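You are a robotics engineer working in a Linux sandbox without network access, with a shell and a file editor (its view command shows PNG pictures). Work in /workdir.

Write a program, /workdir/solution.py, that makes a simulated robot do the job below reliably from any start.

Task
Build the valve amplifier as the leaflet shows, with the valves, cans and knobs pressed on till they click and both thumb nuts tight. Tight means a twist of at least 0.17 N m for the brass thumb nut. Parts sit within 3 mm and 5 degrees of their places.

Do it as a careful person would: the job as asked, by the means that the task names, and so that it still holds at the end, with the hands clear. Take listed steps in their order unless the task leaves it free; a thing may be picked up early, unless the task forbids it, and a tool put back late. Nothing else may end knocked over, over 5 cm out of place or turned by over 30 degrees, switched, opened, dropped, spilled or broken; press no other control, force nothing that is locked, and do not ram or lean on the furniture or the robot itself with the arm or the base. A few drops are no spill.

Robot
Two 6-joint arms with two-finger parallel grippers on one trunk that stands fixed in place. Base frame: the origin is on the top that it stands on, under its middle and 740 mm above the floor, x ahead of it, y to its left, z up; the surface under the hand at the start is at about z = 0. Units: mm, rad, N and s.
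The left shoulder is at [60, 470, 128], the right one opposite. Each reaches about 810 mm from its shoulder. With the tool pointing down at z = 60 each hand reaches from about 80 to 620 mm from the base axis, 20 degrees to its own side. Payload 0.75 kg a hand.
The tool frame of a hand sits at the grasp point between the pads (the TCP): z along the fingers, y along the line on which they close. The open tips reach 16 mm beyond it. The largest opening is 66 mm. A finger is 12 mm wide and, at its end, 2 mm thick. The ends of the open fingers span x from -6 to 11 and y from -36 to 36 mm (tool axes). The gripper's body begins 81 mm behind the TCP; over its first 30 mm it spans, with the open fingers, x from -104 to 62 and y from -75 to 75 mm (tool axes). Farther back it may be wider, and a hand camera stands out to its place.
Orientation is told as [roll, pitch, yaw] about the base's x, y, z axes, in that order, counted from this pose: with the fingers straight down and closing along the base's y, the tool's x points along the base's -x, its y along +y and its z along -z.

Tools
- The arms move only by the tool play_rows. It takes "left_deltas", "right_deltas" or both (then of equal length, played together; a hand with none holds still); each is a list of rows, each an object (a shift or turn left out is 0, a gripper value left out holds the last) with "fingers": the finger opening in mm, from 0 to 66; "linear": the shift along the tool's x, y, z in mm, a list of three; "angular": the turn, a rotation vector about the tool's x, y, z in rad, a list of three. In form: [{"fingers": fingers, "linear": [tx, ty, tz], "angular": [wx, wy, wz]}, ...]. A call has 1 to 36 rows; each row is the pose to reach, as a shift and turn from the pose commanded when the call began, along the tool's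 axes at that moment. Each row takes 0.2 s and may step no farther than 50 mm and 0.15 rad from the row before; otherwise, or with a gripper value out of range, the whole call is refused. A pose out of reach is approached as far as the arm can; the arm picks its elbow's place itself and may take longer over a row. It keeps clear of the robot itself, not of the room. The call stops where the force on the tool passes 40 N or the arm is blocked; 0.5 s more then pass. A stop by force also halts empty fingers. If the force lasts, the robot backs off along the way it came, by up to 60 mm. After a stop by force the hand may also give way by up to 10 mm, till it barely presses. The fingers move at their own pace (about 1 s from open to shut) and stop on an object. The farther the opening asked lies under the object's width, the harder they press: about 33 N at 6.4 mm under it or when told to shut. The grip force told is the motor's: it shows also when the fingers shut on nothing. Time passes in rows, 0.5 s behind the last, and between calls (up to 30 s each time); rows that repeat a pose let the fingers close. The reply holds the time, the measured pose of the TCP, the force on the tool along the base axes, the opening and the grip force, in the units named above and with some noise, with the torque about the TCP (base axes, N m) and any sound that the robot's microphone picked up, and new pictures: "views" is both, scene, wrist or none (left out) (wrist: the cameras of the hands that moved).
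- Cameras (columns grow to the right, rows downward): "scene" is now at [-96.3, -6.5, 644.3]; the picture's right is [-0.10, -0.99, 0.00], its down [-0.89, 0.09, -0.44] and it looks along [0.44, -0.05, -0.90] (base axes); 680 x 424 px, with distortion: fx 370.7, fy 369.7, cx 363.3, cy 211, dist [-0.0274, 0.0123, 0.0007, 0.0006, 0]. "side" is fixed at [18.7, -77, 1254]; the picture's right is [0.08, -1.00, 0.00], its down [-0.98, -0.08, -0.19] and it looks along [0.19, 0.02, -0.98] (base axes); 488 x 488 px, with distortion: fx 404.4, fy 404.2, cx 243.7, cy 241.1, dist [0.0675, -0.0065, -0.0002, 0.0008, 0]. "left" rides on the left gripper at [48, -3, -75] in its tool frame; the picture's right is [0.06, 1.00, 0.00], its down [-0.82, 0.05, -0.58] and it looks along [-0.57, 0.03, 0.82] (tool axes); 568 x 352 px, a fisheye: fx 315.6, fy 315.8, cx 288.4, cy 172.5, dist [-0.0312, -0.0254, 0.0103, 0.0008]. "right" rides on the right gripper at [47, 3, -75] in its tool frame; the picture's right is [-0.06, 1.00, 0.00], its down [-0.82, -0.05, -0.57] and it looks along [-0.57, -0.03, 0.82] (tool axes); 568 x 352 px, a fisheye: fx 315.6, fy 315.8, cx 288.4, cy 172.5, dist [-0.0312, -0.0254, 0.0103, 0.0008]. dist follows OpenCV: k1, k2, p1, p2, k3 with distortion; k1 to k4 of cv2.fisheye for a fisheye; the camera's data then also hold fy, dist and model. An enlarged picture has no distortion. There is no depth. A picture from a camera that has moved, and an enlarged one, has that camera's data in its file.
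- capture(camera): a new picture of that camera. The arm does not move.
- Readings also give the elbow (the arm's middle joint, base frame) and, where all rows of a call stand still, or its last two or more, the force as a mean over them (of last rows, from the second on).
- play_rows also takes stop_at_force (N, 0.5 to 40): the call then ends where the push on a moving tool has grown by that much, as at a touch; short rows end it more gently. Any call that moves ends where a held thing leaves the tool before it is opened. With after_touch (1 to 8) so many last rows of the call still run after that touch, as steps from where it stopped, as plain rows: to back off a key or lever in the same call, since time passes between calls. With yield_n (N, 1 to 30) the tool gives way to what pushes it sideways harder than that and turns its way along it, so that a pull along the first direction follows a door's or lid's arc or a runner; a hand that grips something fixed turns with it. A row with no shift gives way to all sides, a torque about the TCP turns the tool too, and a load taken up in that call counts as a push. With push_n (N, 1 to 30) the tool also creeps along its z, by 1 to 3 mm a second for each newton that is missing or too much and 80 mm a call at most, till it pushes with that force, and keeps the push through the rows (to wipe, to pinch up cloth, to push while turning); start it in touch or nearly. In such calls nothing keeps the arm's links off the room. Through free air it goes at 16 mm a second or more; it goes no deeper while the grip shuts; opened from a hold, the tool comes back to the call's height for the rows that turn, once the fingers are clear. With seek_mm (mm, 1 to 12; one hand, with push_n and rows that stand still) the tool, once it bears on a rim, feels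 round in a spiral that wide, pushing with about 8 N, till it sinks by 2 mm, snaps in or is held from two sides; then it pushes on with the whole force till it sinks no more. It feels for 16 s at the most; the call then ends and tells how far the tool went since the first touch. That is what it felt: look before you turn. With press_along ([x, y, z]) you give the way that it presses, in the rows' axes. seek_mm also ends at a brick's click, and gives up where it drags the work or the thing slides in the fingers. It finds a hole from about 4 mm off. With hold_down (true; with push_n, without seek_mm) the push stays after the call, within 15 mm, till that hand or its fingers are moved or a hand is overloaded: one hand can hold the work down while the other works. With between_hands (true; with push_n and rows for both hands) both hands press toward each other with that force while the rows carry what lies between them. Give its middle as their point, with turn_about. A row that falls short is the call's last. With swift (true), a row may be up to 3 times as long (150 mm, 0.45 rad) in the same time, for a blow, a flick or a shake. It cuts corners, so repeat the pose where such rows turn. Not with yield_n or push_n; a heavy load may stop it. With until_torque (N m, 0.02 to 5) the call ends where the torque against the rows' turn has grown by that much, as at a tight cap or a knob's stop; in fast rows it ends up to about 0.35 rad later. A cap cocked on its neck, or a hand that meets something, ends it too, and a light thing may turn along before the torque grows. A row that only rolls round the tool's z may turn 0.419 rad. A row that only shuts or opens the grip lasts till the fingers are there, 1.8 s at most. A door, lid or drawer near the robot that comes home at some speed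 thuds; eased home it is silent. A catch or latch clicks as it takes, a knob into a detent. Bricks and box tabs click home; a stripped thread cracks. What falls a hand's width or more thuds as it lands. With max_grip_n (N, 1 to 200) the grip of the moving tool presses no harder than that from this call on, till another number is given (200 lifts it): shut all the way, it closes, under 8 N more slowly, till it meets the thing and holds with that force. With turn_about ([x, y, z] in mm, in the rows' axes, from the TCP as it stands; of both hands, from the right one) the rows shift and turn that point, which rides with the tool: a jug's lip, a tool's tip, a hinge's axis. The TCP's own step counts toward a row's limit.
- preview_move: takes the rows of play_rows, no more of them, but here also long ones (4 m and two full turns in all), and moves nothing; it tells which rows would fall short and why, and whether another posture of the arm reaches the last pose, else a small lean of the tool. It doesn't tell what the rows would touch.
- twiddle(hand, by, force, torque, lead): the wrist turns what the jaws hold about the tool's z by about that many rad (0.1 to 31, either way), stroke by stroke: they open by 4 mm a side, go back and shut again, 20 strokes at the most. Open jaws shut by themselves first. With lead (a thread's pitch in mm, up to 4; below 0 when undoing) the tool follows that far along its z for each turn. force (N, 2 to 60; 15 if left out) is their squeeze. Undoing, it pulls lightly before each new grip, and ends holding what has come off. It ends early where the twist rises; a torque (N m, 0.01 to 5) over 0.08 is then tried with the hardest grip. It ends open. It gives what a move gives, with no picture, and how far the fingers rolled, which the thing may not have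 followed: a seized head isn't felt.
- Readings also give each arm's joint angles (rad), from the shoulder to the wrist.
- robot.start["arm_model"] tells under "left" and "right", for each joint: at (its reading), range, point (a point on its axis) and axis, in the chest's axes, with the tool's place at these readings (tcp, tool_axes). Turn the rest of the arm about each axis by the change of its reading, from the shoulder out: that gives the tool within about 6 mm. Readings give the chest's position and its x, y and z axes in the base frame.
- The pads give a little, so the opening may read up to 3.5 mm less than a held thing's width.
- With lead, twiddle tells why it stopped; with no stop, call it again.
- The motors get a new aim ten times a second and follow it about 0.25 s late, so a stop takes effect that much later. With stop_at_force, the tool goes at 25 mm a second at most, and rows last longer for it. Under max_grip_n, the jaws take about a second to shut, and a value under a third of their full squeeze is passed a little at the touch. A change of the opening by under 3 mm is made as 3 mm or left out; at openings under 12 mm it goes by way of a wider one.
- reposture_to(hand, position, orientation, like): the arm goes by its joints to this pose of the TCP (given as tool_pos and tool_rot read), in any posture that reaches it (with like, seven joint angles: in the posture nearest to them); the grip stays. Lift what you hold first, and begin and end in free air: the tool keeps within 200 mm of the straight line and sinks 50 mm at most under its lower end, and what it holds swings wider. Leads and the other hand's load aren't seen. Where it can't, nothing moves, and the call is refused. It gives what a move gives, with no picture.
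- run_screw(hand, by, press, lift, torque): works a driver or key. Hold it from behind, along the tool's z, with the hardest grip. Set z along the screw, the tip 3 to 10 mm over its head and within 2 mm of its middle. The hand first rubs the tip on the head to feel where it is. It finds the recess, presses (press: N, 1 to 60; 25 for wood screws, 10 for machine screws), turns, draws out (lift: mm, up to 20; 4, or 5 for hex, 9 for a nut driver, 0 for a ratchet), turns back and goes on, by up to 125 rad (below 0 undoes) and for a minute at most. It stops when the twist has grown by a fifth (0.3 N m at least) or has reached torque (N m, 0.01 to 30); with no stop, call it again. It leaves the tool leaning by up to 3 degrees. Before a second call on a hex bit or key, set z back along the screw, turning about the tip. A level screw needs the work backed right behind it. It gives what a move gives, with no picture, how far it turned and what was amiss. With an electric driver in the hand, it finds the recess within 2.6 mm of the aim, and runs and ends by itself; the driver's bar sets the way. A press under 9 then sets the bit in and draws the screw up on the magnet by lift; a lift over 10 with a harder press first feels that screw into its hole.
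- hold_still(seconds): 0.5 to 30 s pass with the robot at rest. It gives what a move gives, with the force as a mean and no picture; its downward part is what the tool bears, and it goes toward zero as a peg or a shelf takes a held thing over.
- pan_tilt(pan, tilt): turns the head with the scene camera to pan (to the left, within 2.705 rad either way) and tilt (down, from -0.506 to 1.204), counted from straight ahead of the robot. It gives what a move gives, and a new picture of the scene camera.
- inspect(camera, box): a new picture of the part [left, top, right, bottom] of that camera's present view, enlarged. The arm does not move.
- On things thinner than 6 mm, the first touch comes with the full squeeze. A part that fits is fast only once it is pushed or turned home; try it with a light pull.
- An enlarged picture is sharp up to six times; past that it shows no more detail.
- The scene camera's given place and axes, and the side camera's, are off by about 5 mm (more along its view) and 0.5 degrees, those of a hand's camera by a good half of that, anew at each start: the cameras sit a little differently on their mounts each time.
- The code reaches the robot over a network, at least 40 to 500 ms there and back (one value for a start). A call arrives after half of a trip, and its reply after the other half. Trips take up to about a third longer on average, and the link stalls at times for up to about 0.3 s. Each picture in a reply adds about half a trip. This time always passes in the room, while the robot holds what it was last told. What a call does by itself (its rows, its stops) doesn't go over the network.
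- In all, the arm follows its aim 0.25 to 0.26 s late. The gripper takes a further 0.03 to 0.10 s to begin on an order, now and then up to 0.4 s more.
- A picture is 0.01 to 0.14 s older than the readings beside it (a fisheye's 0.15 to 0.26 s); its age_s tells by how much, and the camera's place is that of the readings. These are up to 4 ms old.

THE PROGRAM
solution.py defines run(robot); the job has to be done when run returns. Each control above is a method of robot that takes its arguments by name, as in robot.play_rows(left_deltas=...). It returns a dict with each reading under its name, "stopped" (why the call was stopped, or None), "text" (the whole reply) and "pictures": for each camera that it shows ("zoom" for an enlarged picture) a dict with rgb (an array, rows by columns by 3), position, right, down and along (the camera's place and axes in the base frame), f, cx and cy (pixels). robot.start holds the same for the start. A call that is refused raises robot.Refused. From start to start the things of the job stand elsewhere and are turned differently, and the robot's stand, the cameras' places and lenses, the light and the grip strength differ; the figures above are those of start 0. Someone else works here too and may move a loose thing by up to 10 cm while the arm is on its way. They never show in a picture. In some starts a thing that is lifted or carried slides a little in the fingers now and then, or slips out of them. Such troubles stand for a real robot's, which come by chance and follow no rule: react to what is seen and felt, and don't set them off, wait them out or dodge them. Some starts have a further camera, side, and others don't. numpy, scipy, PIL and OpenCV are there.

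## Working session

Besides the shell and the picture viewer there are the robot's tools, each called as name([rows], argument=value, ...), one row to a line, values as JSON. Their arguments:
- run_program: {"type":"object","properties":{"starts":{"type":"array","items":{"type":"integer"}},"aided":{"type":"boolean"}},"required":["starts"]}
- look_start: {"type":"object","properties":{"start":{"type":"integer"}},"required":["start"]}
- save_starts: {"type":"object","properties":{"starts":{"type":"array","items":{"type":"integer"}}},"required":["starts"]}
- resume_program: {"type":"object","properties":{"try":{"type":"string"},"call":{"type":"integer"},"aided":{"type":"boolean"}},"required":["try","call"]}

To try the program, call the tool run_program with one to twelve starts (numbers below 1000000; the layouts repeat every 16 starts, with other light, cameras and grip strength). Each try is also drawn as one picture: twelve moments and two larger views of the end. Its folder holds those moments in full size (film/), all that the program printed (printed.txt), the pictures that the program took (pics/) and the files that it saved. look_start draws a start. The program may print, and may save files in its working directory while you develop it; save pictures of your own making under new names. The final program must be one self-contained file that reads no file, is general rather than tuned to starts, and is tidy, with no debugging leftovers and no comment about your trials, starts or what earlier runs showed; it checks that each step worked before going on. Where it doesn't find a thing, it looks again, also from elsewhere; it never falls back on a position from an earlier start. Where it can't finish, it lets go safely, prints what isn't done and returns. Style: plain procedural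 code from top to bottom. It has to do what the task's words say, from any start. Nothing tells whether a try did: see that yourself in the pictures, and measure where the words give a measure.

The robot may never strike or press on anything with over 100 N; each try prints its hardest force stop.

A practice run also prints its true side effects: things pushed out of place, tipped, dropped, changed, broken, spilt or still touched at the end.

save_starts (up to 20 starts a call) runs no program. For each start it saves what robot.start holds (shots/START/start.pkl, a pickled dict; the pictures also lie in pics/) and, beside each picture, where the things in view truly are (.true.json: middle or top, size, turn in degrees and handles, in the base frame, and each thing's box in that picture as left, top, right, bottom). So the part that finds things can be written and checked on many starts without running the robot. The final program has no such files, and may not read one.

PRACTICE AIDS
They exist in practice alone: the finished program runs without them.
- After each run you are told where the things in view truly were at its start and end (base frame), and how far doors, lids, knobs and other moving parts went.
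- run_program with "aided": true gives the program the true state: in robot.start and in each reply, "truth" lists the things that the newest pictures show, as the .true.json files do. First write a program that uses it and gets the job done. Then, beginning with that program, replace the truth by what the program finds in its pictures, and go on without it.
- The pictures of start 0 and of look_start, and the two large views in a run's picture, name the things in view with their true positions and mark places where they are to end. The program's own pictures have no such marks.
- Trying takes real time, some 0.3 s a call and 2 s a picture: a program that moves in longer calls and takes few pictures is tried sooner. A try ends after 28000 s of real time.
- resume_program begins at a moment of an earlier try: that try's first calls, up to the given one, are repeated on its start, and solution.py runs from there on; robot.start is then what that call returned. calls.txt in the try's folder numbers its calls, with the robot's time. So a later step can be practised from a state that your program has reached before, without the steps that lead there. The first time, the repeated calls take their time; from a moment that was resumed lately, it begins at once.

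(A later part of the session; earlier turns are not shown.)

```bash
cd /workdir && cat src/48_world.py src/50_calibrate.py
```

```text
# ---------------------------------------------------------------- what is in the way

def solid(pose, half, low, high, rounding=0.0):
    """An upright box in a frame, its corners rounded; fully rounded it is a cylinder."""
    middle = pose @ shift(z=(low + high) / 2)
    return Record(middle=middle[:3, 3], inverse=inverse(middle), rounding=rounding,
                  half=np.append(np.broadcast_to(half, 2), (high - low) / 2))


def distance(points, solids, beyond=60.0):
    """From each point to the nearest solid, below zero inside it, and `beyond` at the most."""
    nearest = np.full(points.shape[:-1], beyond)
    for thing in solids:
        gap = abs(apply(thing.inverse, points)) - thing.half
        near = gap.max(-1) < nearest
        flat = gap[near, :2] + thing.rounding
        both = np.stack([length(np.maximum(flat, 0)) + np.minimum(flat.max(-1), 0) - thing.rounding, gap[near, 2]], -1)
        nearest[near] = np.minimum(nearest[near], length(np.maximum(both, 0)) + np.minimum(both.max(-1), 0))
    return nearest


def part_solid(kind, pose):
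    return solid(pose, kind.half, 0, kind.height, kind.half[0] if kind.is_round else 0)


def post_solids():
    return [solid(np.eye(4), 58, 0, 50, 58), solid(shift(-10), 42, 0, 700, 42)]


def fixed_solids():
    """The chassis, the robot's post and the feet of its arms."""
    solids = [solid(S.chassis, CHASSIS_HALF, 0, PLATE_Z + 2), *post_solids()]
    for hand in (LEFT, RIGHT):
        foot = shift(*SHOULDER[hand][:2])
        solids += [solid(foot, 110, 0, 72, 110), solid(foot, 65, 0, 170, 65)]
    return solids


def room_solids():
    """The wall behind the table, the neighbours' work on both sides, and the leaflet."""
    solids = [solid(shift(835), (100, 2000), 0, 2000), solid(shift(700, 640), (180, 200), 0, 250),
              solid(shift(700, -880), (180, 200), 0, 250)]
    if S.leaflet is not None:
        solids.append(solid(S.leaflet @ shift(5), (5, LEAFLET_HALF), 0, LEAFLET_SLANT))
    return solids


def chassis_solids():
    """What stands on the chassis."""
    solids = [solid(S.chassis @ shift(x, y), 17, 0, SOCKET_Z, 17) for x, y, _ in SOCKETS]
    solids += [solid(S.chassis @ shift(x, FRONT_ROW), 3, 0, STUD_TOP, 3) for x in (-143, 143)]
    solids += [solid(S.chassis @ shift(x, -72), 4, 0, SHAFT_TOP, 4) for x in (-50, 50)]
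    return solids + [part_solid(kind, S.chassis @ seat) for kind, seat in S.fitted]


def obstacles(leave_out=None):
    """All that is known to be in the way; before the survey, anything may stand anywhere on the table."""
    if not S.loose and not S.fitted:
        return [*post_solids(), solid(shift(400), (400, 900), 0, 120), solid(shift(700), (110, 900), 0, 250)]
    loose = [part_solid(part.kind, part.pose) for part in S.loose if part is not leave_out]
    return fixed_solids() + room_solids() + chassis_solids() + loose


# The gripper's rail, its camera and the bracket behind, as middles and half sizes in the tool frame.
HAND_BOXES = (((1, 0, -89), (22, 75, 12)), ((49, 0, -87), (13, 22, 13)), ((-79, 0, -118), (25, 25, 22)),
              ((-20, 0, -120), (60, 30, 22)))
BODY = np.concatenate([middle + half * (2 * np.array(list(np.ndindex(3, 1 + half[1] // 11, 2))) / (2, half[1] // 11, 1) - 1)
                       for middle, half in HAND_BOXES])
WRIST, WRIST_RADIUS = np.array([(0, 0, -150), (0, 0, -200)]), 48
TIP = 16.0


def finger_points(width, rises=(0, 4, 9, 15, 22, 30, 40, 52, 65, 78, 92)):
    """Points on each of the two fingers, at these distances from their tips."""
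    return np.array([[(across * min(6 + 0.3 * rise, 27), side * (width / 2 + out * min(2 + 0.37 * rise, 26)), TIP - rise)
                      for rise in rises for across in (-1, 0, 1) for out in (0, 1)] for side in (-1, 1)])


def part_points(kind):
    rim = disc(kind.half[0], 0)[::4] if kind.is_round else grid(-kind.half, kind.half, kind.half / (kind.half // 20 + 1)).reshape(-1, 3)
    return np.concatenate([rim + (0, 0, z) for z in np.linspace(0, kind.height, kind.height // 20 + 2)])


def hand_hulls(camera):
    """The convex pieces of the hands that may hide things from a camera."""
    hulls = []
    for hand in (LEFT, RIGHT) if camera == SCENE else (camera,):
        boxes = [cube(middle, half) for middle, half in HAND_BOXES if camera == SCENE]
        hulls += [apply(tool_now(hand), points) for points in (*finger_points(opening(hand), (0, 60)), *boxes)]
    return hulls


def hand_solids(tool, width):
    fingers = [solid(tool @ shift(y=side * (width / 2 + thick / 2)), (half, thick / 2), TIP - rise, TIP - rise + 16)
               for side in (-1, 1) for rise in (16, 32, 48, 64, 80) for half, thick in [(6 + 0.3 * rise, 2 + 0.37 * rise)]]
    boxes = [solid(tool @ shift(*middle), half[:2], -half[2], half[2]) for middle, half in HAND_BOXES]
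    return fingers + boxes + [solid(tool, WRIST_RADIUS, -250, -110, WRIST_RADIUS)]


def other_hand(hand):
    other = other_than(hand)
    held, tool = S.arms[other].held, tool_now(other)
    return hand_solids(tool, opening(other)) + ([part_solid(held.kind, tool @ held.pose)] if held else [])


def room_for_hand(tools, width, solids):
    """How near the hand comes to these solids at each tool pose; its body has to keep farther off."""
    body, wrist = apply(tools, BODY), apply(tools, WRIST)
    return np.minimum.reduce([distance(apply(tools, finger_points(width).reshape(-1, 3)), solids).min(-1),
                              np.minimum(distance(body, solids), body[..., 2] - 20).min(-1) - 6,
                              np.minimum(distance(wrist, solids, 120.0), wrist[..., 2] - 20).min(-1) - WRIST_RADIUS])


def room_on_the_way(hand, tools, solids):
    """Like room_for_hand, with what the hand carries, and keeping above things that may have been moved."""
    held = S.arms[hand].held
    points = finger_points(opening(hand), (0,)).reshape(-1, 3)
    if held:
        points = np.concatenate([points, apply(held.pose, part_points(held.kind))])
    points = apply(tools, points)
    return np.minimum(room_for_hand(tools, opening(hand), solids), np.minimum(distance(points, solids), points[..., 2] - 42).min(-1))


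def raised(hand, motors, level, swing):
    """These motor angles with the tool brought up to a level: straight up, or by swinging the shoulder."""
    tool = tool_pose(hand, motors)
    rise = max(level - tool[2, 3], 0)
    straight = motors_for(hand, shift(z=rise) @ tool)
    if not swing and joint_room(straight) > 0:
        return straight
    wrist = links(hand, motors)[1][:3, 3] - SHOULDER[hand]
    return motors - min(rise / length(wrist), max(np.arctan2(length(wrist[:2]), wrist[2]) - 0.4, 0)) * np.eye(6)[1]


def travel(hand, goal, **options):
    """Go to these motor angles on the lowest way that keeps clear of everything known."""
    if joint_room(goal) < -0.15:
        raise Trouble("the place is out of reach")
    reset_aim(hand)
    here, solids = S.arms[hand].goal, obstacles() + other_hand(hand)
    shares = np.linspace(0, 1, 14)[:, None]
    ends = room_on_the_way(hand, tool_pose(hand, np.array([here, goal])), solids)
    ways = []
    for level in (0, *range(90, 370, 25)):
        for swing in (False, True) if level else (False,):
            way = np.array([here, raised(hand, here, level, swing), raised(hand, goal, level, swing), goal])
            motors = (way[:-1, None] + shares * np.diff(way, axis=0)[:, None]).reshape(-1, 6)
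            tools = tool_pose(hand, motors)
            from_ends = length(tools[:, :3, 3] - tools[[0, -1], None, :3, 3])
            wanted = np.minimum((ends[:, None] + 0.3 * from_ends).min(0), 30) - 2
            lack = max((wanted - room_on_the_way(hand, tools, solids)).max(), 0)
            ways.append(Record(lack=lack, cost=lack + 0.03 * level, waypoints=way[1:]))
        best = min(ways, key=lambda w: w.cost)
        if best.cost <= 0.03 * level:
            break
    note("  travel", hand, tool_pose(hand, goal)[:3, 3], "level", (best.cost - best.lack) / 0.03, "lack", best.lack, ends)  # dev
    if best.lack > 20:
        raise Trouble("there is no clear way for the hand")
    if not follow(hand, [*best.waypoints, goal], 30.0 if S.arms[hand].held else 45.0, **options):
        raise Trouble("the hand was stopped on its way")


def park(hand):
    if abs(S.arms[hand].goal - PARKED).max() > 0.01:
        travel(hand, PARKED)


def approach(hand, pose, **options):
    """Travel to a pose in free air and settle there."""
    travel(hand, motors_for(hand, pose) - RUN_UP, **options)
    settle(hand, pose)


# ---------------------------------------------------------------- calibration

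def dark_spots(view, scale):
    """Round dark spots on a light ground, as rows of column, row and diameter in mm."""
    grey = view.rgb.astype(np.float32).mean(-1)
    kernel = cv2.getStructuringElement(cv2.MORPH_ELLIPSE, (int(14 * scale) | 1,) * 2)
    ground = cv2.morphologyEx(cv2.GaussianBlur(grey, (0, 0), 0.7), cv2.MORPH_CLOSE, kernel)
    depth = 1 - grey / np.maximum(ground, 1)
    labels, _ = ndimage.label((depth > 0.28) & (ground > 0.5 * np.percentile(grey, 95)))
    spots = []
    for label, box in enumerate(ndimage.find_objects(labels), 1):
        box = tuple(slice(max(0, side.start - 2), side.stop + 2) for side in box)
        inside = labels[box] == label
        area = inside.sum()
        if area < 3:
            continue
        narrow, wide = np.linalg.eigvalsh(np.cov(np.nonzero(inside)) + np.eye(2) / 12)
        if wide < 4 * narrow and (area < 12 or area > 0.85 * 4 * np.pi * np.sqrt(narrow * wide)):
            row, column = ndimage.center_of_mass(np.clip(depth[box] - 0.12, 0, 0.3) * ndimage.binary_dilation(inside))
            spots.append((column + box[1].start, row + box[0].start, 2 * np.sqrt(area / np.pi) / scale))
    return np.array(spots).reshape(-1, 3)


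def match_sockets(view, spots):
    """The chassis's pose as this view has it, and which spots are which sockets' bores."""
    bores = spots[(spots[:, 2] > 5) & (spots[:, 2] < 14), :2]
    seen = on_level(view, bores, SOCKET_Z) @ (1, 1j, 0)
    pattern = SOCKETS @ (1, 1j, 0)
    best = (4.2, None)
    for a, b in ((0, 3), (0, 6), (3, 4), (1, 6), (2, 4)):
        factors = (seen[:, None] - seen) / (pattern[a] - pattern[b])
        for i, j in zip(*np.nonzero(abs(abs(factors) - 1) < 0.2)):
            placed = seen[j] + factors[i, j] * (pattern - pattern[b])
            gaps = abs(placed[:, None] - seen)
            score = np.exp(-(gaps.min(1) / 9) ** 2).sum()
            if score > best[0]:
                best = (score, (gaps, seen[j] - factors[i, j] * pattern[b], np.angle(factors[i, j])))
    if best[1] is None:
        raise Trouble("the chassis's sockets were not seen")
    gaps, middle, yaw = best[1]
    near = gaps.min(1) < 9
    return shift(middle.real, middle.imag) @ turn(Z, yaw), SOCKETS[near], bores[gaps.argmin(1)[near]]


def sight_chassis(view):
    """The camera's true pose, from the dots on the empty chassis, with the dots and their pixels."""
    scale = pixels_per_mm(view, apply(S.chassis, SOCKETS.mean(0)))
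    spots = dark_spots(view, scale)
    _, points, pixels = match_sockets(view, spots)
    small = spots[spots[:, 2] < 5, :2]
    change = np.zeros(6)

    def misses(v):
        seen = project(view, apply(S.chassis, points), view.pose @ from_vector(v))
        return np.concatenate([(seen - pixels).ravel() / 0.3, v[:3] / 20, v[3:] / 0.08])

    for allowed in (2.5, 1.5, 0.7, None):
        change = least_squares(misses, change, loss="soft_l1", x_scale="jac").x
        if allowed is None:
            return view.pose @ from_vector(change), apply(S.chassis, points), pixels
        gaps = length(project(view, apply(S.chassis, DOTS), view.pose @ from_vector(change))[:, None] - small)
        near = gaps.min(1, initial=np.inf) < allowed * scale
        if near.sum() < 25:
            raise Trouble("too few of the chassis's dots were seen")
        points, pixels = DOTS[near], small[gaps.argmin(1)[near]]


# How far the joints' zeros, the arm's base and the camera's mount may be off.
ERROR_SIZES = np.array([0.07] * 6 + [10, 10, 5, 0.01, 0.01, 0.001] + [3, 3, 3, 0.005, 0.005, 0.005])


def set_errors(hand, errors):
    arm = S.arms[hand]
    arm.offsets = errors[:6]
    arm.base = shift(*SHOULDER[hand]) @ from_vector(errors[6:12]) @ inverse(shift(*SHOULDER[hand]))
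    arm.mount = arm.given_mount @ from_vector(errors[12:])


def fit_arm(hand, sightings):
    """Fit the arm's errors to its camera's views of the chassis; gives the typical miss in mm."""
    def misses(scaled):
        set_errors(hand, scaled * ERROR_SIZES)
        return np.concatenate([(project(view, points, camera_pose(hand, view.given)) - pixels).ravel()
                               / pixels_per_mm(view, points[0]) / 0.15 for view, points, pixels in sightings] + [scaled])

    result = least_squares(misses, np.zeros(len(ERROR_SIZES)), diff_step=1e-4, max_nfev=15)
    return 0.15 * np.sqrt(np.mean(misses(result.x) ** 2))


def calibration_postures(hand, count):
    """Postures, high above the table, whose views of the chassis tell most about the arm's errors."""
    random = np.random.default_rng(0)
    middle = apply(S.chassis, (0, 0, SOCKET_Z))
    tries = 4000
    cameras = (shift(*middle) @ turn(Z, random.uniform(-np.pi, np.pi, tries)) @ turn(Y, random.uniform(0, 0.9, tries))
               @ shift(z=random.uniform(220, 450, tries)) @ DOWN @ turn(Z, random.uniform(-np.pi, np.pi, tries))
               @ turn(X, -0.17))
    tools = cameras @ inverse(S.arms[hand].mount)
    postures = motors_for(hand, tools)
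    body = apply(tools, cube((-20, 0, -60), (85, 75, 80)))
    safe = (body[..., 2].min(1) > 170) & (body[..., 0].max(1) < 500) & (length(body[..., :2]).min(1) > 170)
    postures = postures[safe & (joint_room(postures) > 0.08) & (abs(postures[:, 3]) < 1.4)][:150]
    marks = apply(S.chassis, SOCKETS)

    def directions(errors):
        set_errors(hand, errors)
        local = apply(inverse(tool_pose(hand, postures) @ S.arms[hand].mount), marks)
        return (local[..., :2] / local[..., 2:]).reshape(len(postures), -1) / 2e-4

    slopes = np.stack([directions(e) - directions(-e) for e in np.diag(ERROR_SIZES * 0.01)], -1) / 0.02
    set_errors(hand, 0 * ERROR_SIZES)
    gains, known, chosen = np.swapaxes(slopes, 1, 2) @ slopes, np.eye(len(ERROR_SIZES)), []
    for _ in range(min(count, len(postures))):
        chosen.append(np.linalg.slogdet(known + gains)[1].argmax())
        known, gains[chosen[-1]] = known + gains[chosen[-1]], 0
    return sorted(postures[chosen], key=lambda q: q[5])


def plate_colour(view):
    """The colour that a camera gives the chassis's plate; all other colours are judged against it."""
    marks = apply(S.chassis, [(x, y, PLATE_Z) for x in range(-100, 101, 5) for y in (-87, -47, 23)])
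    return np.median(view.rgb[nearest_pixel(view.rgb, project(view, marks))], 0)


def calibrate_arm(hand):
    sightings, miss = [], np.inf
    for posture in calibration_postures(hand, 9):
        try:
            travel(hand, posture)
            view = look(hand, apply(S.chassis, cube((0, -5, 47), (125, 105, 7))))
            sightings.append((view, *sight_chassis(view)[1:]))
        except Trouble:
            continue
        S.arms[hand].mount_readings.append(inverse(read_pose(hand)) @ view.given)
        S.arms[hand].given_mount = from_vector(to_vector(np.array(S.arms[hand].mount_readings)).mean(0))
        miss = fit_arm(hand, sightings)
    park(hand)
    note("calibrated", hand, len(sightings), miss, np.degrees(S.arms[hand].offsets), to_vector(S.arms[hand].base))  # dev
    if len(sightings) < 6 or miss > 0.5:
        raise Trouble(f"the {hand} arm could not be calibrated")
    for view, _, _ in sightings:
        view.pose = camera_pose(hand, view.given)
    S.white[hand] = np.median([plate_colour(view) for view, _, _ in sightings], 0)


def calibrate():
    """Find the chassis, then bring the scene camera and both arms into line with it."""
    S.scene_pose = given_pose(act("pan_tilt", pan=-0.1, tilt=0.98)["pictures"][SCENE])
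    view = panorama(WORK_AREA)
    S.chassis = match_sockets(view, dark_spots(view, pixels_per_mm(view, (300, -100, 50))))[0]
    view = look(SCENE, apply(S.chassis, cube((0, -5, 47), (110, 95, 7))))
    S.scene_pose = view.pose = sight_chassis(view)[0]
    S.white = {SCENE: plate_colour(view)}
    for hand in (RIGHT, LEFT):
        calibrate_arm(hand)
```

```bash
cd /workdir && cat src/55_find.py
```

```text
# ---------------------------------------------------------------- finding the parts

LEAFLET = [piece(cube((0, 0, LEAFLET_SLANT / 2), (0, LEAFLET_HALF, LEAFLET_SLANT / 2)), PAPER)]
TABLE_LOW, TABLE_HIGH = np.array([20, -620]), np.array([720, 440])
ANY_FACE, ANY_TILT = np.linspace(0, np.pi, 3), np.linspace(0, np.pi, 13)
WIDE_OPEN = 66.0


def colours_at(view, points):
    pixels = np.float32(project(view, points))
    return np.float32(cv2.remap(view.rgb, pixels[..., 0], pixels[..., 1], cv2.INTER_LINEAR) / S.white[view.camera])


def lowest(kind, poses):
    return apply(poses, kind.corners)[..., 2].min(-1)


def middle_of(kind, pose):
    return apply(pose, (0, 0, kind.height / 2))


def attitudes(kind, tilts):
    """Poses of a part at these angles from upright, each with its mark over the origin and its lowest point level with it."""
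    poses = []
    for tilt in tilts[tilts < kind.most_tilt + 0.01]:
        headings = max(round(36 * np.sin(tilt)), 1) if kind.is_round else 120 if kind is GUARD else 28
        for spin in (0, np.pi / 2) if kind is TRANSFORMER and np.sin(tilt) > 0.01 else (0,):
            poses += list(turn(Z, around(headings)) @ turn(Y, tilt) @ turn(Z, spin))
    poses = np.array(poses)
    return shift(*-apply(poses, kind.mark).T[:2], -lowest(kind, poses)) @ poses


def levels_near(point, step):
    """The heights at which a fallen part may have come to rest here."""
    outside = (abs(apply(inverse(S.chassis), point)[:2]) - CHASSIS_HALF).max()
    return np.arange(PLATE_Z if outside < -25 else 0, 135 if outside < 25 else 35, step)


def patches(views, box, detail):
    return [p for p in (patch(view, box, detail) for view in views) if p]


def fit_resting(views, kind, pose):
    """Refine the pose of a part at rest; one view cannot tell its height or slope."""
    middle, free = middle_of(kind, pose), 0.1 if len(views) == 1 else 1.0
    slope = (0.01 if abs(pose[2, 2]) > 0.999 else 0.2) * free
    box = apply(pose, cube((0, 0, kind.height / 2), (*kind.half + 20, kind.height / 2 + 20)))
    pose, scores = refine(patches(views, box, 4.0), kind.shape, pose, shift(*middle), (10, 10, 5 * free ** 2, slope, slope, 0.3))
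    return pose, scores.sum() / len(views)


def guesses(views, kind, mark_at, reach, tilts, levels):
    """Roughly fitting poses, with their scores, of a part whose mark the first view shows within reach of a point."""
    pixel, size = project(views[0], mark_at), length(kind.corners - kind.mark).max() + reach + 6
    ends = on_level(views[0], pixel, min(levels)), on_level(views[0], pixel, max(levels) + kind.height)
    wide = patches(views, np.concatenate([cube(end, (size, size, 0)) for end in ends]), 1.3)
    offsets = grid((-reach, -reach), (reach, reach), 2.0 if reach < 20 else 2.5).reshape(-1, 3)
    tried = []
    for rest in attitudes(kind, tilts) if wide else ():
        height = apply(rest, kind.mark)[2]
        centres = np.array([on_level(views[0], pixel, level + height) for level in levels]) - (0, 0, height)
        shifts = (centres[:, None] + offsets).reshape(-1, 3)
        scores = sum(rough_scores(view, kind.shape, shift(*centres.mean(0)) @ rest, shifts - centres.mean(0)) for view in wide)
        tried.append((scores.max(), shift(*shifts[scores.argmax()]) @ rest))
    return sorted(tried, key=lambda t: -t[0])


def signs(view, sign, size, z):
    """The points at height z where a colour or a set of rings shows best."""
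    points = grid(TABLE_LOW, TABLE_HIGH, 1.0, z)
    rgb = cv2.GaussianBlur(colours_at(view, points), (0, 0), 0.8)
    if isinstance(sign, tuple):
        along_x, along_y = np.gradient(rgb.mean(-1))
        votes = 0
        for c, s, _ in circle(1, 0, around(24)).astype(np.float32):
            edge = np.maximum(abs(along_x * c + along_y * s) - abs(along_y * c - along_x * s) - 0.002, 0)
            for radius in sign:
                votes = votes + np.roll(edge / (edge + 0.01), (-round(radius * c), -round(radius * s)), (0, 1))
        votes = votes / (24 * len(sign))
    else:
        votes = cv2.GaussianBlur(likeness(tint_of(rgb), sign) * rgb.any(-1), (0, 0), 0.4 * size)
    peaks = (votes == ndimage.maximum_filter(votes, 19)) & (votes > 0.15)
    return points[peaks][np.argsort(-votes[peaks])]


def behind_fixtures(view, points):
    """Which of these points are seen on the chassis, the leaflet or the robot rather than on the table."""
    pixels = project(view, points)
    hidden = distance(on_level(view, pixels, PLATE_Z), fixed_solids()) < -4
    covers = [apply(S.chassis @ seat, part_points(kind)) for kind, seat in S.fitted]
    for cover in covers + ([] if S.leaflet is None else [apply(S.leaflet, LEAFLET[0].points)]):
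        hidden |= within(pixels, silhouette(view, cover), 4.0)
    return hidden


def overlap(view, a, b):
    """Whether two finds are seen in much the same place."""
    return any(within(project(view, apply(p.pose, [p.kind.mark, (0, 0, p.kind.height / 2)])),
                      silhouette(view, apply(q.pose, part_points(q.kind))), 3.0).any() for p, q in ((a, b), (b, a)))


def distinct(view, parts):
    """These finds, the best first, without those that repeat a better one."""
    kept = []
    for part in sorted(parts, key=lambda p: -p.score):
        if not any(overlap(view, part, other) for other in kept):
            kept.append(part)
    return kept


def is_free(kind, pose):
    """Whether a part could be here, going by what has been fitted."""
    fitted = [part_solid(other, S.chassis @ seat) for other, seat in S.fitted if not (other.plugs_in and kind in (SHIELD, GUARD))]
    return distance(middle_of(kind, pose)[None], fitted)[0] > 0


def finds(view, kind, rough):
    """The parts that these rough guesses turn out to be. Places where a closer look showed none count for less."""
    rough = [pose for _, pose in sorted(rough, key=lambda g: -g[0]) if is_free(kind, pose)]
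    parts = []
    for pose, score in (fit_resting([view], kind, pose) for pose in rough[:20]):
        score -= 0.08 * sum(length((middle_of(kind, pose) - place)[:2]) < 25 for name, place in S.mistaken if name == kind.name)
        parts.append(Record(kind=kind, pose=pose, score=score))
    return distinct(view, [part for part in parts if part.score > 0.25])


def detect(view, kind):
    """The parts of a kind that stand or lie on the table in their usual way."""
    level = GUARD_REST_Z if kind is GUARD else 0.0
    tilts = ANY_FACE[:2 if kind.height > 3 * kind.half[0] else 1]
    reach = 4 if isinstance(kind.sign, tuple) else 2 * round(0.35 * kind.half.max()) + 4
    marks = signs(view, kind.sign, kind.half.min(), level + kind.mark[2])
    marks = marks[~behind_fixtures(view, marks)][:18]
    return finds(view, kind, [guess for at in marks for guess in guesses([view], kind, at, reach, tilts, [level])[:3]])


def detect_fallen(view, kind, spot):
    """The parts of a kind round a spot, whichever way they lie and on whatever."""
    colour = kind.shape[0].colour
    marks = (grid(spot[:2] - 80, spot[:2] + 80, 40, spot[2] + 10).reshape(-1, 3) if colour == GREY
             else signs(view, colour, kind.half.min(), spot[2] + 15)[:10])
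    return finds(view, kind, [guess for at in marks for guess in guesses([view], kind, at, 20, ANY_TILT, levels_near(at, 28))[:4]])


def find_leaflet(view):
    """The frame of the leaflet's foot, with z running up the sheet; None where none is seen."""
    wide = patch(view, cube((600, -100, 100), (180, 480, 100)), 0.45)
    offsets = grid((-100, -48), (100, 48), 4.0).reshape(-1, 3)
    tried = []
    for y, yaw in itertools.product(range(-300, 200, 100), np.arange(-0.15, 0.16, 0.025)):
        pose = shift(540, y) @ turn(Z, yaw) @ turn(Y, LEAFLET_LEAN)
        scores = rough_scores(wide, LEAFLET, pose, offsets)
        tried.append((scores.max(), shift(*offsets[scores.argmax()]) @ pose))
    score, pose = max(tried, key=lambda t: t[0])
    note("leaflet", score, pose[:2, 3], heading(pose[:2, 0]))  # dev
    return pose if score > 0.3 else None


def known(kind):
    return [part for part in S.loose if part.kind is kind]


def still_to_fit(kind):
    return sum(other is kind for other, _ in STEPS[len(S.fitted):])


def forget(part):
    S.loose = [other for other in S.loose if other is not part]


def survey():
    """Look over the whole table for the loose parts; those that are hidden from the head are kept as they were."""
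    for hand in (LEFT, RIGHT):
        park(hand)
    view = panorama(WORK_AREA)
    S.table_tint = np.median(tint_of(colours_at(view, grid((100, -500), (520, 330), 10))), (0, 1))
    if S.leaflet is None:
        S.leaflet = find_leaflet(view)
    hidden = [part for part in S.loose if behind_fixtures(view, apply(part.pose, part_points(part.kind))).any()]
    S.loose = [part for kind in KINDS if still_to_fit(kind) for part in
               distinct(view, detect(view, kind) + [old for old in hidden if old.kind is kind])[:still_to_fit(kind)]]
    note("survey", [(p.kind.name[:9], middle_of(p.kind, p.pose).round().astype(int).tolist(), round(float(p.score), 2)) for p in S.loose])  # dev


def viewpoint(hand, point, slant, far, solids, across=(0, 0, 0)):
    """Motor angles from which the hand's camera sees a point at about this slant, if possible from across a direction."""
    random, tries = np.random.default_rng(S.attempts), 2500
    slants = abs(slant + random.normal(0, 0.25, tries))
    cameras = (shift(*point) @ turn(Z, random.uniform(-np.pi, np.pi, tries)) @ turn(Y, slants) @ shift(z=far) @ DOWN
               @ turn(Z, random.uniform(-np.pi, np.pi, tries)))
    tools = cameras @ turn(X, -0.17) @ inverse(S.arms[hand].mount)
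    motors = motors_for(hand, tools)
    usable = joint_room(motors) > 0.03
    ways, tools, motors = -cameras[usable, :3, 2], tools[usable], motors[usable]
    sight = distance(point + ways[:, None] * np.arange(21, far, 12.0)[:, None], solids).min(-1)
    room = room_for_hand(tools, WIDE_OPEN, solids)
    cost = (1.5 * abs(slants[usable] - slant) + 0.5 * abs(ways @ across) + 0.05 * abs(motors - S.arms[hand].goal).sum(1)
            + 0.03 * np.maximum(18 - sight, 0))
    if not (room > 22).any():
        raise Trouble(f"the {hand} hand has no room to look at the place")
    return motors[np.where(room > 22, cost, np.inf).argmin()]


def look_from(hand, motors):
    park(other_than(hand))
    travel(hand, motors, fingers=WIDE_OPEN)
    set_fingers(hand, WIDE_OPEN)


def look_at_part(camera, kind, pose, margin=22):
    points = apply(pose, part_points(kind))
    return look(camera, np.concatenate([points + step for step in cube((0, 0, 0), (margin, margin, 0))[::2]]))


def examine(hand, part):
    """Look at a loose part from above and from the side, and bring its pose up to date; where it is gone, forget it."""
    kind, middle, views = part.kind, middle_of(part.kind, part.pose), []
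    for slant in (0, 0.7):
        look_from(hand, viewpoint(hand, middle, slant, 190 + 0.8 * kind.half.max(), obstacles(part), part.pose[:3, 2] * (1, 1, 0)))
        views.append(look_at_part(hand, kind, part.pose, 35))
    fits, mark = [fit_resting(views, kind, part.pose)], apply(part.pose, kind.mark)
    for reach, tilts, levels, count in ((14, ANY_FACE, [lowest(kind, part.pose)], 4), (20, ANY_TILT, levels_near(middle, 11), 12)):
        fits += [fit_resting(views, kind, pose) for _, pose in guesses(views, kind, mark, reach, tilts, levels)[:count]]
        pose, score = max(fits, key=lambda f: f[1] * is_free(kind, f[0]))
        if score > 0.42:
            break
    note("examined", kind.name, score, len(fits), middle_of(kind, pose), middle_of(kind, pose) - middle, pose[:3, 2]); seen("examine", views, kind, pose)  # dev
    if score < 0.3 or not is_free(kind, pose):
        forget(part)
        S.mistaken.append((kind.name, middle))
        raise Trouble(f"the {kind.name} is not where it was thought to be")
    part.pose, part.score = pose, score
    return views


def nearer_hand(point):
    return LEFT if point[1] > -30 else RIGHT


def confirm(part):
    """Examine a part with the nearer hand, or else the other one. Tells whether it is there."""
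    nearer = nearer_hand(part.pose[:3, 3])
    for hand in (nearer, other_than(nearer)):
        if any(other is part for other in S.loose):
            with contextlib.suppress(Trouble):
                return bool(examine(hand, part))
    return False


def search(kind):
    """Look for one more part with the hands' cameras: first round the place where it was lost, then all over the table."""
    spots = np.concatenate([S.lost_at[None] * (1, 1, 0), grid((100, -560), (660, 420), 140).reshape(-1, 3)])
    away = length((spots - S.lost_at)[:, :2])
    for slant, index in sorted(itertools.product((0, 0.5), range(len(spots))), key=lambda v: away[v[1]] + 400 * v[0]):
        spot = spots[index] + (0, 0, levels_near(spots[index], 28)[0])
        hand = nearer_hand(spot)
        with contextlib.suppress(Trouble):
            look_from(hand, viewpoint(hand, spot, slant, 330, obstacles()))
            view = look(hand, cube(spot, (105, 105, 0)))
            parts = detect_fallen(view, kind, spot) if away[index] < 220 else detect(view, kind)
            note("search", spot, slant, [(middle_of(kind, p.pose).round().tolist(), round(float(p.score), 2)) for p in parts]); seen("search", [view], kind, parts[0].pose if parts else shift(*spot))  # dev
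            for part in [part for part in parts if not any(overlap(view, part, other) for other in known(kind))][:2]:
                S.loose.append(part)
                if confirm(part):
                    return
                forget(part)
    raise Hopeless(f"the {kind.name} was not found anywhere")


def find_again(kind):
    """Make sure where all loose parts of a kind are."""
    survey()
    for part in known(kind):
        confirm(part)
    while len(known(kind)) < still_to_fit(kind):
        search(kind)
```

```bash
cd /workdir && cat src/60_pick.py
```

```text
# ---------------------------------------------------------------- picking up

FIT, PASS, MOVE = "to fit it", "to hand it over", "to move it"
BACK_OFF = 45.0
DETOUR = 22.0  # what putting a part down and taking it anew costs, in mm of room for the fingers


def not_table(view, points):
    """Which of these points a view shows in another colour than the table's."""
    off = tint_of(cv2.GaussianBlur(colours_at(view, points), (0, 0), 0.8)) - S.table_tint
    return (length(off[..., :2]) > 0.17) | (off[..., 2] < -0.9) | (off[..., 2] > 0.35)


def clutter_round(view, part):
    """Points of whatever lies round a part, from a view from above."""
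    middle = middle_of(part.kind, part.pose)[:2]
    points = grid(middle - 70, middle + 70, 2.0, 18)
    pixels = project(view, points)
    taken = not_table(view, points) & colours_at(view, points).any(-1)
    for cover in [apply(part.pose, p.points) for p in part.kind.shape] + view.hidden_by:
        taken &= ~within(pixels.reshape(-1, 2), silhouette(view, cover), -3.5 * pixels_per_mm(view, points[35, 35])).reshape(taken.shape)
    return points[ndimage.binary_opening(taken)]


def grips(heights, turns, leans, offsets=(0,), flips=(0,)):
    """Tool poses in a part's frame: at a height, from a side, leaning from its axis, and held back."""
    height, side, lean, offset, flip = np.array(list(itertools.product(heights, turns, leans, offsets, flips))).T
    return shift(z=height) @ turn(Z, side) @ turn(Y, lean) @ shift(z=offset) @ DOWN @ turn(Z, flip)


def lean_of(tools):
    """How far each tool is from pointing straight down."""
    return np.arccos(-tools[..., 2, 2].clip(-1, 1))


def width_at(kind, grip):
    if not kind.is_round:
        return 2 * kind.half[abs(grip[..., :2, 1]).argmax(-1)]
    return np.where(grip[..., 2, 3] < 34, 2 * kind.half[0], kind.width)


def reach_for(hand, tools, back=BACK_OFF):
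    return np.minimum(joint_room(motors_for(hand, tools)), joint_room(motors_for(hand, tools @ shift(z=-back))))


def seat_turns(kind, seat):
    """The poses, all equally right, that a part may have in its seat."""
    return S.chassis @ seat @ turn(Z, around(36 if kind.is_round else 2))


def reach_at_seat(hand, tools, kind, seat):
    above = shift(z=entry_depth(kind, seat) + 20) @ tools
    return np.minimum(joint_room(motors_for(hand, tools)), joint_room(motors_for(hand, above)))


def top_grips(hand, kind, seat):
    """The grips from above, each with its cost in mm of room; infinite where it cannot fit the part."""
    if kind is GUARD:
        choices = (grips([kind.grip], around(2), (0, 0.13, -0.13))[:, None] @ turn(X, np.linspace(-0.18, 0.18, 7))).reshape(-1, 4, 4)
    else:
        choices = grips([kind.grip], around(24 if kind.is_round else 4), (0, 0.13, -0.13, 0.26, -0.26, 0.39, -0.39))
    if seat is None:
        return choices, np.full(len(choices), np.inf)
    reach = reach_at_seat(hand, seat_turns(kind, seat)[:, None] @ choices, kind, seat).max(0)
    fits = (reach > 0) & ((lean_of(choices) < 0.01) | (kind is not NUT))
    return choices, np.where(fits, 20 * lean_of(choices) + 40 * np.maximum(0.3 - reach, 0), np.inf)


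def fitting_hand(kind, seat):
    return min((RIGHT, LEFT), key=lambda hand: top_grips(hand, kind, seat)[1].min())


def side_grips(hand, kind, pose, seat):
    """The grips that can only move a part, turn it over or hand it on, with their uses and costs."""
    heights = np.arange(21, kind.height - 14, 5.0) if kind.plugs_in else {max(kind.height - 16, 9.5), max(kind.height / 2, 9.5)}
    sides = heading(pose[2, :2]) + around(32) if kind.is_round else around(4)
    choices = grips(heights, sides, (0.8, 0.95, 1.17, 1.37, np.pi / 2, 1.77, 1.97, 2.2, 2.35), (6, 10), (0, np.pi))
    lean, height = lean_of(choices), choices[:, 2, 3]
    cost = 6 * lean_of(pose @ choices)
    if not kind.plugs_in:
        return choices, np.full(len(choices), MOVE), cost + DETOUR * np.where(lean < 1, 1, 2)
    passes = (height < kind.height - 41) & (lean > 1.3) & (hand == LEFT and seat is not None)
    return choices, np.where(passes, PASS, MOVE), cost + 5 * abs(np.cos(lean)) + np.where(passes, 0.05 * height, DETOUR)


def grip_choices(hand, kind, pose, seat):
    """The grips that this hand can reach, each with what it is good for and what it costs in mm of room."""
    choices, cost = top_grips(hand, kind, seat)
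    uses = np.where(np.isfinite(cost), FIT, MOVE)
    cost = np.where(uses == FIT, cost, DETOUR * (3 if kind.plugs_in else 1) + 20 * lean_of(choices))
    if kind is not GUARD and (kind.plugs_in or pose[2, 2] < 0.97):
        choices, uses, cost = map(np.concatenate, zip((choices, uses, cost), side_grips(hand, kind, pose, seat)))
    tools = pose @ choices
    usable = (lean_of(tools) < 1.05) & (abs(tools[:, 2, 1]) < 0.6) & (reach_for(hand, tools) > 0)
    return choices[usable], uses[usable], cost[usable]


def clear_of_robot(hand, tool):
    """Ask the robot whether its own body leaves room for a grip and for the way into it."""
    for pose in (tool, tool @ shift(z=-BACK_OFF)):
        closer = shift(*4 * unit(SHOULDER[hand] - pose[:3, 3]) * (1, 1, 0)) @ pose
        rows = rows_to(hand, links(hand, motors_for(hand, closer[None]))[2])
        if "no clear posture" in act("preview_move", **{hand + "_deltas": rows})["text"]:
            return False
    return True


def choose_grip(hand, part, seat, clutter=(), checked=False):
    """The best grip for this hand, with its use, its worth and how wide the fingers may open."""
    choices, uses, cost = grip_choices(hand, part.kind, part.pose, seat)
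    if not len(choices):
        return Record(hand=hand, worth=-np.inf, room=-np.inf)
    tools, widths, solids = part.pose @ choices, width_at(part.kind, choices), obstacles(part)
    reach, (room, gap) = reach_for(hand, tools), np.zeros((2, len(choices)))
    for width in np.unique(widths):
        alike = widths == width
        fingers = apply(tools[alike], finger_points(width + 8).reshape(-1, 3))
        beside = cKDTree(clutter[:, :2]).query(fingers[..., :2], distance_upper_bound=20)[0] if len(clutter) else 20
        room[alike] = np.minimum(room_for_hand(tools[alike], width + 8, solids), 20 * (fingers[..., 2].min(1) - 1.5))
        gap[alike] = np.minimum(room[alike], np.maximum(beside - 3, fingers[..., 2] - 30).min(1))
    for tried in S.tried_grips:
        cost = cost + 15 * np.exp(-(length(to_vector(inverse(tried) @ tools) / (20, 20, 20, 0.4, 0.4, 0.4))) ** 2)
    worth = (np.minimum(gap, 7) + 1.5 * np.minimum(gap, 0) + 3 * np.minimum(room, 0) - cost - 20 * np.maximum(0.25 - reach, 0)
             - 0.3 * abs(motors_for(hand, tools) - S.arms[hand].goal).sum(1))
    ranked = np.argsort(-worth)[:30]
    best = next((index for index in ranked if not checked or clear_of_robot(hand, tools[index])), ranked[0])
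    note("  grip", hand, uses[best], choices[best][2, 3], "lean", lean_of(choices[best]), lean_of(tools[best]), "room", room[best], gap[best], gap.max(), "cost", cost[best], "reach", reach[best], len(clutter)) if checked else 0  # dev
    return Record(hand=hand, pose=choices[best], use=uses[best], worth=worth[best], room=room[best],
                  opening=min(widths[best] + 8 + np.clip(2 * gap[best] - 4, 0, 8), WIDE_OPEN))


def grips_well(hand, held):
    return -5 < opening(hand) - width_at(held.kind, inverse(held.pose)) < 3


def check_grip(hand):
    held = S.arms[hand].held
    if opening(hand) < 8:
        lose_hold(hand)
    if not grips_well(hand, held):
        raise Trouble(f"the {hand} hand does not hold the {held.kind.name} as it should")


def close_on(hand, kind, pose, use):
    set_fingers(hand, 0)
    held = Record(kind=kind, pose=inverse(tool_now(hand)) @ pose, use=use, tries=0)
    note("closed", hand, opening(hand), held.pose[:3, 3])  # dev
    if not grips_well(hand, held):
        raise Trouble(f"the {hand} hand did not get hold of the {kind.name}")
    S.arms[hand].held = held


def measure_held(hand):
    """Find, with the hand's camera and the head's, how the part lies between the fingers: it may have slid or swung."""
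    check_grip(hand)
    held, tool = S.arms[hand].held, tool_now(hand)
    kind = held.kind
    views = [look_at_part(camera, kind, tool @ held.pose, 18) for camera in (hand, SCENE)]
    box = apply(tool @ held.pose, cube((0, 0, kind.height / 2), (*kind.half + 24, kind.height / 2 + 20)))
    wide, close = patches(views, box, 1.3), patches(views, box, 4.0)
    centred = shift(y=-middle_of(kind, held.pose)[1]) @ held.pose
    slides = grid((-12, -12), (12, 18), 1.5).reshape(-1, 3)[:, [0, 2, 1]] @ tool[:3, :3].T
    tried = []
    for swing in np.arange(-0.5, 0.51, 0.05):
        swung = tool @ turn(Y, swing) @ centred
        scores = sum(rough_scores(view, kind.shape, swung, slides) for view in wide).reshape(17, 21)
        for index in np.flatnonzero(scores == ndimage.maximum_filter(scores, 3)):
            tried.append((scores.flat[index] * (1 - 0.2 * abs(swing)), shift(*slides[index]) @ swung))
    starts = [tool @ centred] + [pose for _, pose in sorted(tried, key=lambda t: -t[0])[:16]]
    fits = [refine(close, kind.shape, start, tool, (3, 0.5, 3, 0.005, 0.08, 0.005)) for start in starts]
    pose, scores = fits[np.argmax([scores.sum() * (1 if index else 1.06) for index, (_, scores) in enumerate(fits)])]
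    note("held", hand, scores, to_vector(inverse(tool) @ pose @ inverse(held.pose)), [round(float(f[1].mean()), 2) for f in fits[:5]]); seen("held", views, kind, pose)  # dev
    if scores.max() < 0.25:
        raise Trouble(f"the {kind.name} cannot be made out in the {hand} hand")
    held.pose = inverse(tool) @ pose


def pick(hand, part, seat):
    """Pick a loose part up."""
    kind = part.kind
    views = examine(hand, part)
    plan = choose_grip(hand, part, seat, clutter_round(views[0], part), checked=True)
    if plan.room < -8:
        raise Trouble(f"there is no room to grip the {kind.name}")
    S.tried_grips.append(part.pose @ plan.pose)
    approach(hand, part.pose @ plan.pose @ shift(z=-BACK_OFF))
    views.append(look_at_part(hand, kind, part.pose))
    before = part.pose  # dev
    part.pose, _ = fit_resting(views, kind, part.pose)
    score = fit_resting(views[-1:], kind, part.pose)[1]
    note("last look", score, middle_of(kind, part.pose) - middle_of(kind, before)); seen("last", views[-1:], kind, part.pose)  # dev
    if score < 0.25:
        raise Trouble(f"the {kind.name} has been moved")
    set_fingers(hand, plan.opening)
    slide(hand, part.pose @ plan.pose @ shift(z=-BACK_OFF + 8))
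    if not reach_in(hand, part.pose @ plan.pose):
        raise Trouble(f"the fingers met something before they were round the {kind.name}")
    close_on(hand, kind, part.pose, plan.use)
    forget(part)
    S.tried_grips = []
    lift(hand, BACK_OFF)
    check_grip(hand)


def lift(hand, height):
    """Raise the hand straight up, as far as it reaches."""
    ends = shift(z=np.linspace(height, 0, 6)) @ tool_goal(hand)
    slide(hand, ends[(joint_room(motors_for(hand, ends)) > -0.1).argmax()])


def meeting_poses(held, seat):
    """Tool poses of both hands for passing a part from the left hand to the right one's fitting grip."""
    choices, cost = top_grips(RIGHT, held.kind, seat)
    choices = choices[cost <= cost.min() + 1]
    giver = hand_solids(inverse(held.pose), opening(LEFT) + 14)
    taker = np.concatenate([finger_points(held.kind.width + 14).reshape(-1, 3), BODY])
    gaps = distance(apply(choices, taker), giver).min(-1)
    random, tries = np.random.default_rng(S.attempts), 3000
    chosen = random.choice(np.argsort(-np.minimum(gaps, 12))[:10], tries)
    lefts = (shift(*random.uniform((240, -40, 70), (420, 180, 190), (tries, 3)).T) @ turn(Z, random.normal(np.pi / 2, 0.6, tries))
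             @ turn(Y, random.uniform(0.3, 1.3, tries)) @ DOWN @ turn(Z, random.uniform(-np.pi, np.pi, tries)))
    rights = lefts @ held.pose @ choices[chosen]
    reach = np.minimum(reach_for(LEFT, lefts), reach_for(RIGHT, rights, BACK_OFF + 40))
    lefts, rights, gaps, reach = (values[reach > 0.05] for values in (lefts, rights, gaps[chosen], reach))
    room = np.minimum(room_on_the_way(LEFT, lefts, obstacles()), room_for_hand(rights, WIDE_OPEN, obstacles()))
    twist = abs(motors_for(LEFT, lefts)[:, 3]) + abs(motors_for(RIGHT, rights)[:, 3])
    worth = np.minimum(room, 30) + 3 * np.minimum(gaps, 12) + 30 * np.minimum(reach, 0.3) - 0.12 * lefts[:, 2, 3] - 3 * twist
    if not len(worth) or gaps[worth.argmax()] < 2 or room[worth.argmax()] < 15:
        raise Trouble(f"the hands cannot meet over the {held.kind.name}")
    best = worth.argmax()
    note("meeting", len(worth), lefts[best][:3, 3], lefts[best][:3, 2], rights[best][:3, 2], "gap", gaps[best], "room", room[best], reach[best], twist[best])  # dev
    return lefts[best], inverse(lefts[best] @ held.pose) @ rights[best]


def hand_over(seat):
    """Pass the part from the left hand to the right one."""
    held = S.arms[LEFT].held
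    for _ in range(3):
        left, grip = meeting_poses(held, seat)
        before = held.pose
        approach(LEFT, left)
        measure_held(LEFT)
        if moved(held.kind, before, held.pose) < 8:
            break
    pose = tool_now(LEFT) @ held.pose
    travel(RIGHT, motors_for(RIGHT, pose @ grip @ shift(z=-BACK_OFF - 40)), fingers=WIDE_OPEN)
    settle(RIGHT, pose @ grip @ shift(z=-BACK_OFF))
    check_grip(LEFT)
    views = [look_at_part(camera, held.kind, pose) for camera in (RIGHT, LEFT)]
    close = patches(views, cube(middle_of(held.kind, pose), held.kind.height / 2 + 15), 4.0)
    before = pose  # dev
    if refine(close[1:], held.kind.shape, pose, pose @ grip, (1, 1, 1, 0.01, 0.01, 0.005))[1].sum() < 0.3:
        raise Trouble(f"the {held.kind.name} has slid in the left hand")
    pose, score = refine(close[:1], held.kind.shape, pose, pose @ grip, (2, 2, 1, 0.01, 0.01, 0.005), (3, 2, 1.5, 1, 0.7, 0.5, 0.3))
    note("right sees", score[0], to_vector(inverse(before @ grip) @ pose @ grip)); seen("meet", views, held.kind, pose)  # dev
    set_fingers(RIGHT, held.kind.width + 14)
    settle(RIGHT, pose @ grip @ shift(z=-BACK_OFF + 8))
    if not reach_in(RIGHT, pose @ grip):
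        raise Trouble(f"the right hand did not get round the {held.kind.name}")
    check_grip(LEFT)
    close_on(RIGHT, held.kind, pose, FIT)
    let_go(LEFT)
    park(LEFT)


def moved(kind, before, after):
    """How far apart two poses of a part put its surface."""
    return length(apply(after, part_points(kind)) - apply(before, part_points(kind))).max()


def let_go(hand):
    """Open the fingers and draw the hand back along them."""
    S.arms[hand].held = None
    set_fingers(hand, min(opening(hand) + 12, WIDE_OPEN))
    ends = tool_goal(hand) @ shift(z=np.linspace(-BACK_OFF, 0, 6))
    slide(hand, ends[(joint_room(motors_for(hand, ends)) > -0.1).argmax()])


def free_spots(kind, hand, taker):
    """Spots on the table that suit a part which one hand puts down and another picks up, with their worth."""
    spots = grid((90, -500), (520, 330), 5.0)
    taken = ndimage.binary_opening(not_table(panorama(WORK_AREA, 2), spots))
    free = 5.0 * ndimage.distance_transform_edt(np.pad(~taken, 1))[1:-1, 1:-1]
    free = np.minimum(free, distance(spots + (0, 0, 10), obstacles(), 200.0))
    worth = (np.minimum(free - max(kind.half.max(), kind.height / 2), 35)
             - 0.5 * np.maximum(abs(length((spots - SHOULDER[taker])[..., :2]) - 400) - 130, 0)
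             - 0.5 * np.maximum(length((spots - SHOULDER[hand])[..., :2]) - 540, 0))
    order = np.argsort(-worth.ravel())[:600:8]
    return spots.reshape(-1, 3)[order], worth.ravel()[order]


def set_down(hand, seat):
    """Put the held part on a free piece of table, as near as can be to the way that it is best picked up from."""
    held = S.arms[hand].held
    kind, grip = held.kind, inverse(held.pose)
    spots, spot_worth = free_spots(kind, hand, LEFT if kind.plugs_in else fitting_hand(kind, seat))
    spin = np.pi / 2 - heading(grip[:3, 1])
    spin = spin if kind.is_round else np.pi / 2 * np.round(spin / (np.pi / 2))
    choices = []
    for rank, tilt in enumerate((np.pi / 2, 1.2, 0.9) if kind.plugs_in else (0, np.pi / 2, np.pi)):
        rests = (turn(Z, around(12))[:, None] @ turn(Y, np.array([tilt, -tilt])) @ turn(Z, spin) @ shift(z=-kind.height / 2)).reshape(-1, 4, 4)
        places = (shift(*spots.T)[:, None] @ shift(z=-lowest(kind, rests)) @ rests).reshape(-1, 4, 4)
        reach = reach_for(hand, places @ grip)
        usable = (reach > 0) & (lean_of(places @ grip) < 1.15)
        room = room_for_hand(places[usable] @ grip, opening(hand) + 12, obstacles())
        worth = np.repeat(spot_worth, len(rests))[usable] + np.minimum(room, 20) + 40 * np.minimum(reach[usable], 0.3) - 45 * rank
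        choices += zip(worth[room > 3], places[usable][room > 3])
    if not choices:
        raise Trouble(f"there is no free place to put the {kind.name} down")
    worth, place = max(choices, key=lambda c: c[0])
    note("set down", hand, middle_of(kind, place), place[:3, 2], worth, (place @ grip)[:3, 2])  # dev
    approach(hand, shift(z=BACK_OFF) @ place @ grip)
    with contextlib.suppress(Trouble):
        measure_held(hand)
    slide(hand, shift(z=-1.5 - lowest(kind, place @ grip @ held.pose)) @ place @ grip, stop_at_force=8)
    S.loose.append(Record(kind=kind, pose=place @ grip @ held.pose, score=0.5))
    let_go(hand)


def best_plan(parts, seat):
    """Which of these parts to take, with which hand and how."""
    plans = [(choose_grip(hand, part, seat), part) for part in parts for hand in (LEFT, RIGHT)]
    plan, part = max(plans, key=lambda p: p[0].worth + 20 * p[1].score)
    if plan.worth == -np.inf:
        raise Trouble(f"the {part.kind.name} is out of reach")
    return plan, part


def standing_in_the_way(plan, part):
    """The standing parts that the hand would knock over on this grip."""
    return [other for other in S.loose if other is not part and other.pose[2, 2] > 0.9 and other.kind.height > 40
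            and room_for_hand(part.pose @ plan.pose, plan.opening, [part_solid(other.kind, other.pose)]) < 1]


def holder():
    return next((hand for hand in (RIGHT, LEFT) if S.arms[hand].held), None)


def fetch(kind, seat):
    """Get a part of this kind into a hand that can fit it; tells which hand that is."""
    for _ in range(12):
        hand = holder()
        if hand is None:
            if not known(kind):
                search(kind)
            plan, part = best_plan(known(kind), seat)
            in_the_way = standing_in_the_way(plan, part)
            if in_the_way:
                plan, part = best_plan(in_the_way, None)
            pick(plan.hand, part, None if in_the_way else seat)
            continue
        held = S.arms[hand].held
        held.tries += 1
        if held.use == MOVE or held.tries > 2:
            set_down(hand, seat if held.kind is kind else None)
        elif held.use == PASS:
            hand_over(seat)
        else:
            return hand
    raise Trouble(f"no good grip on the {kind.name} was had")
```

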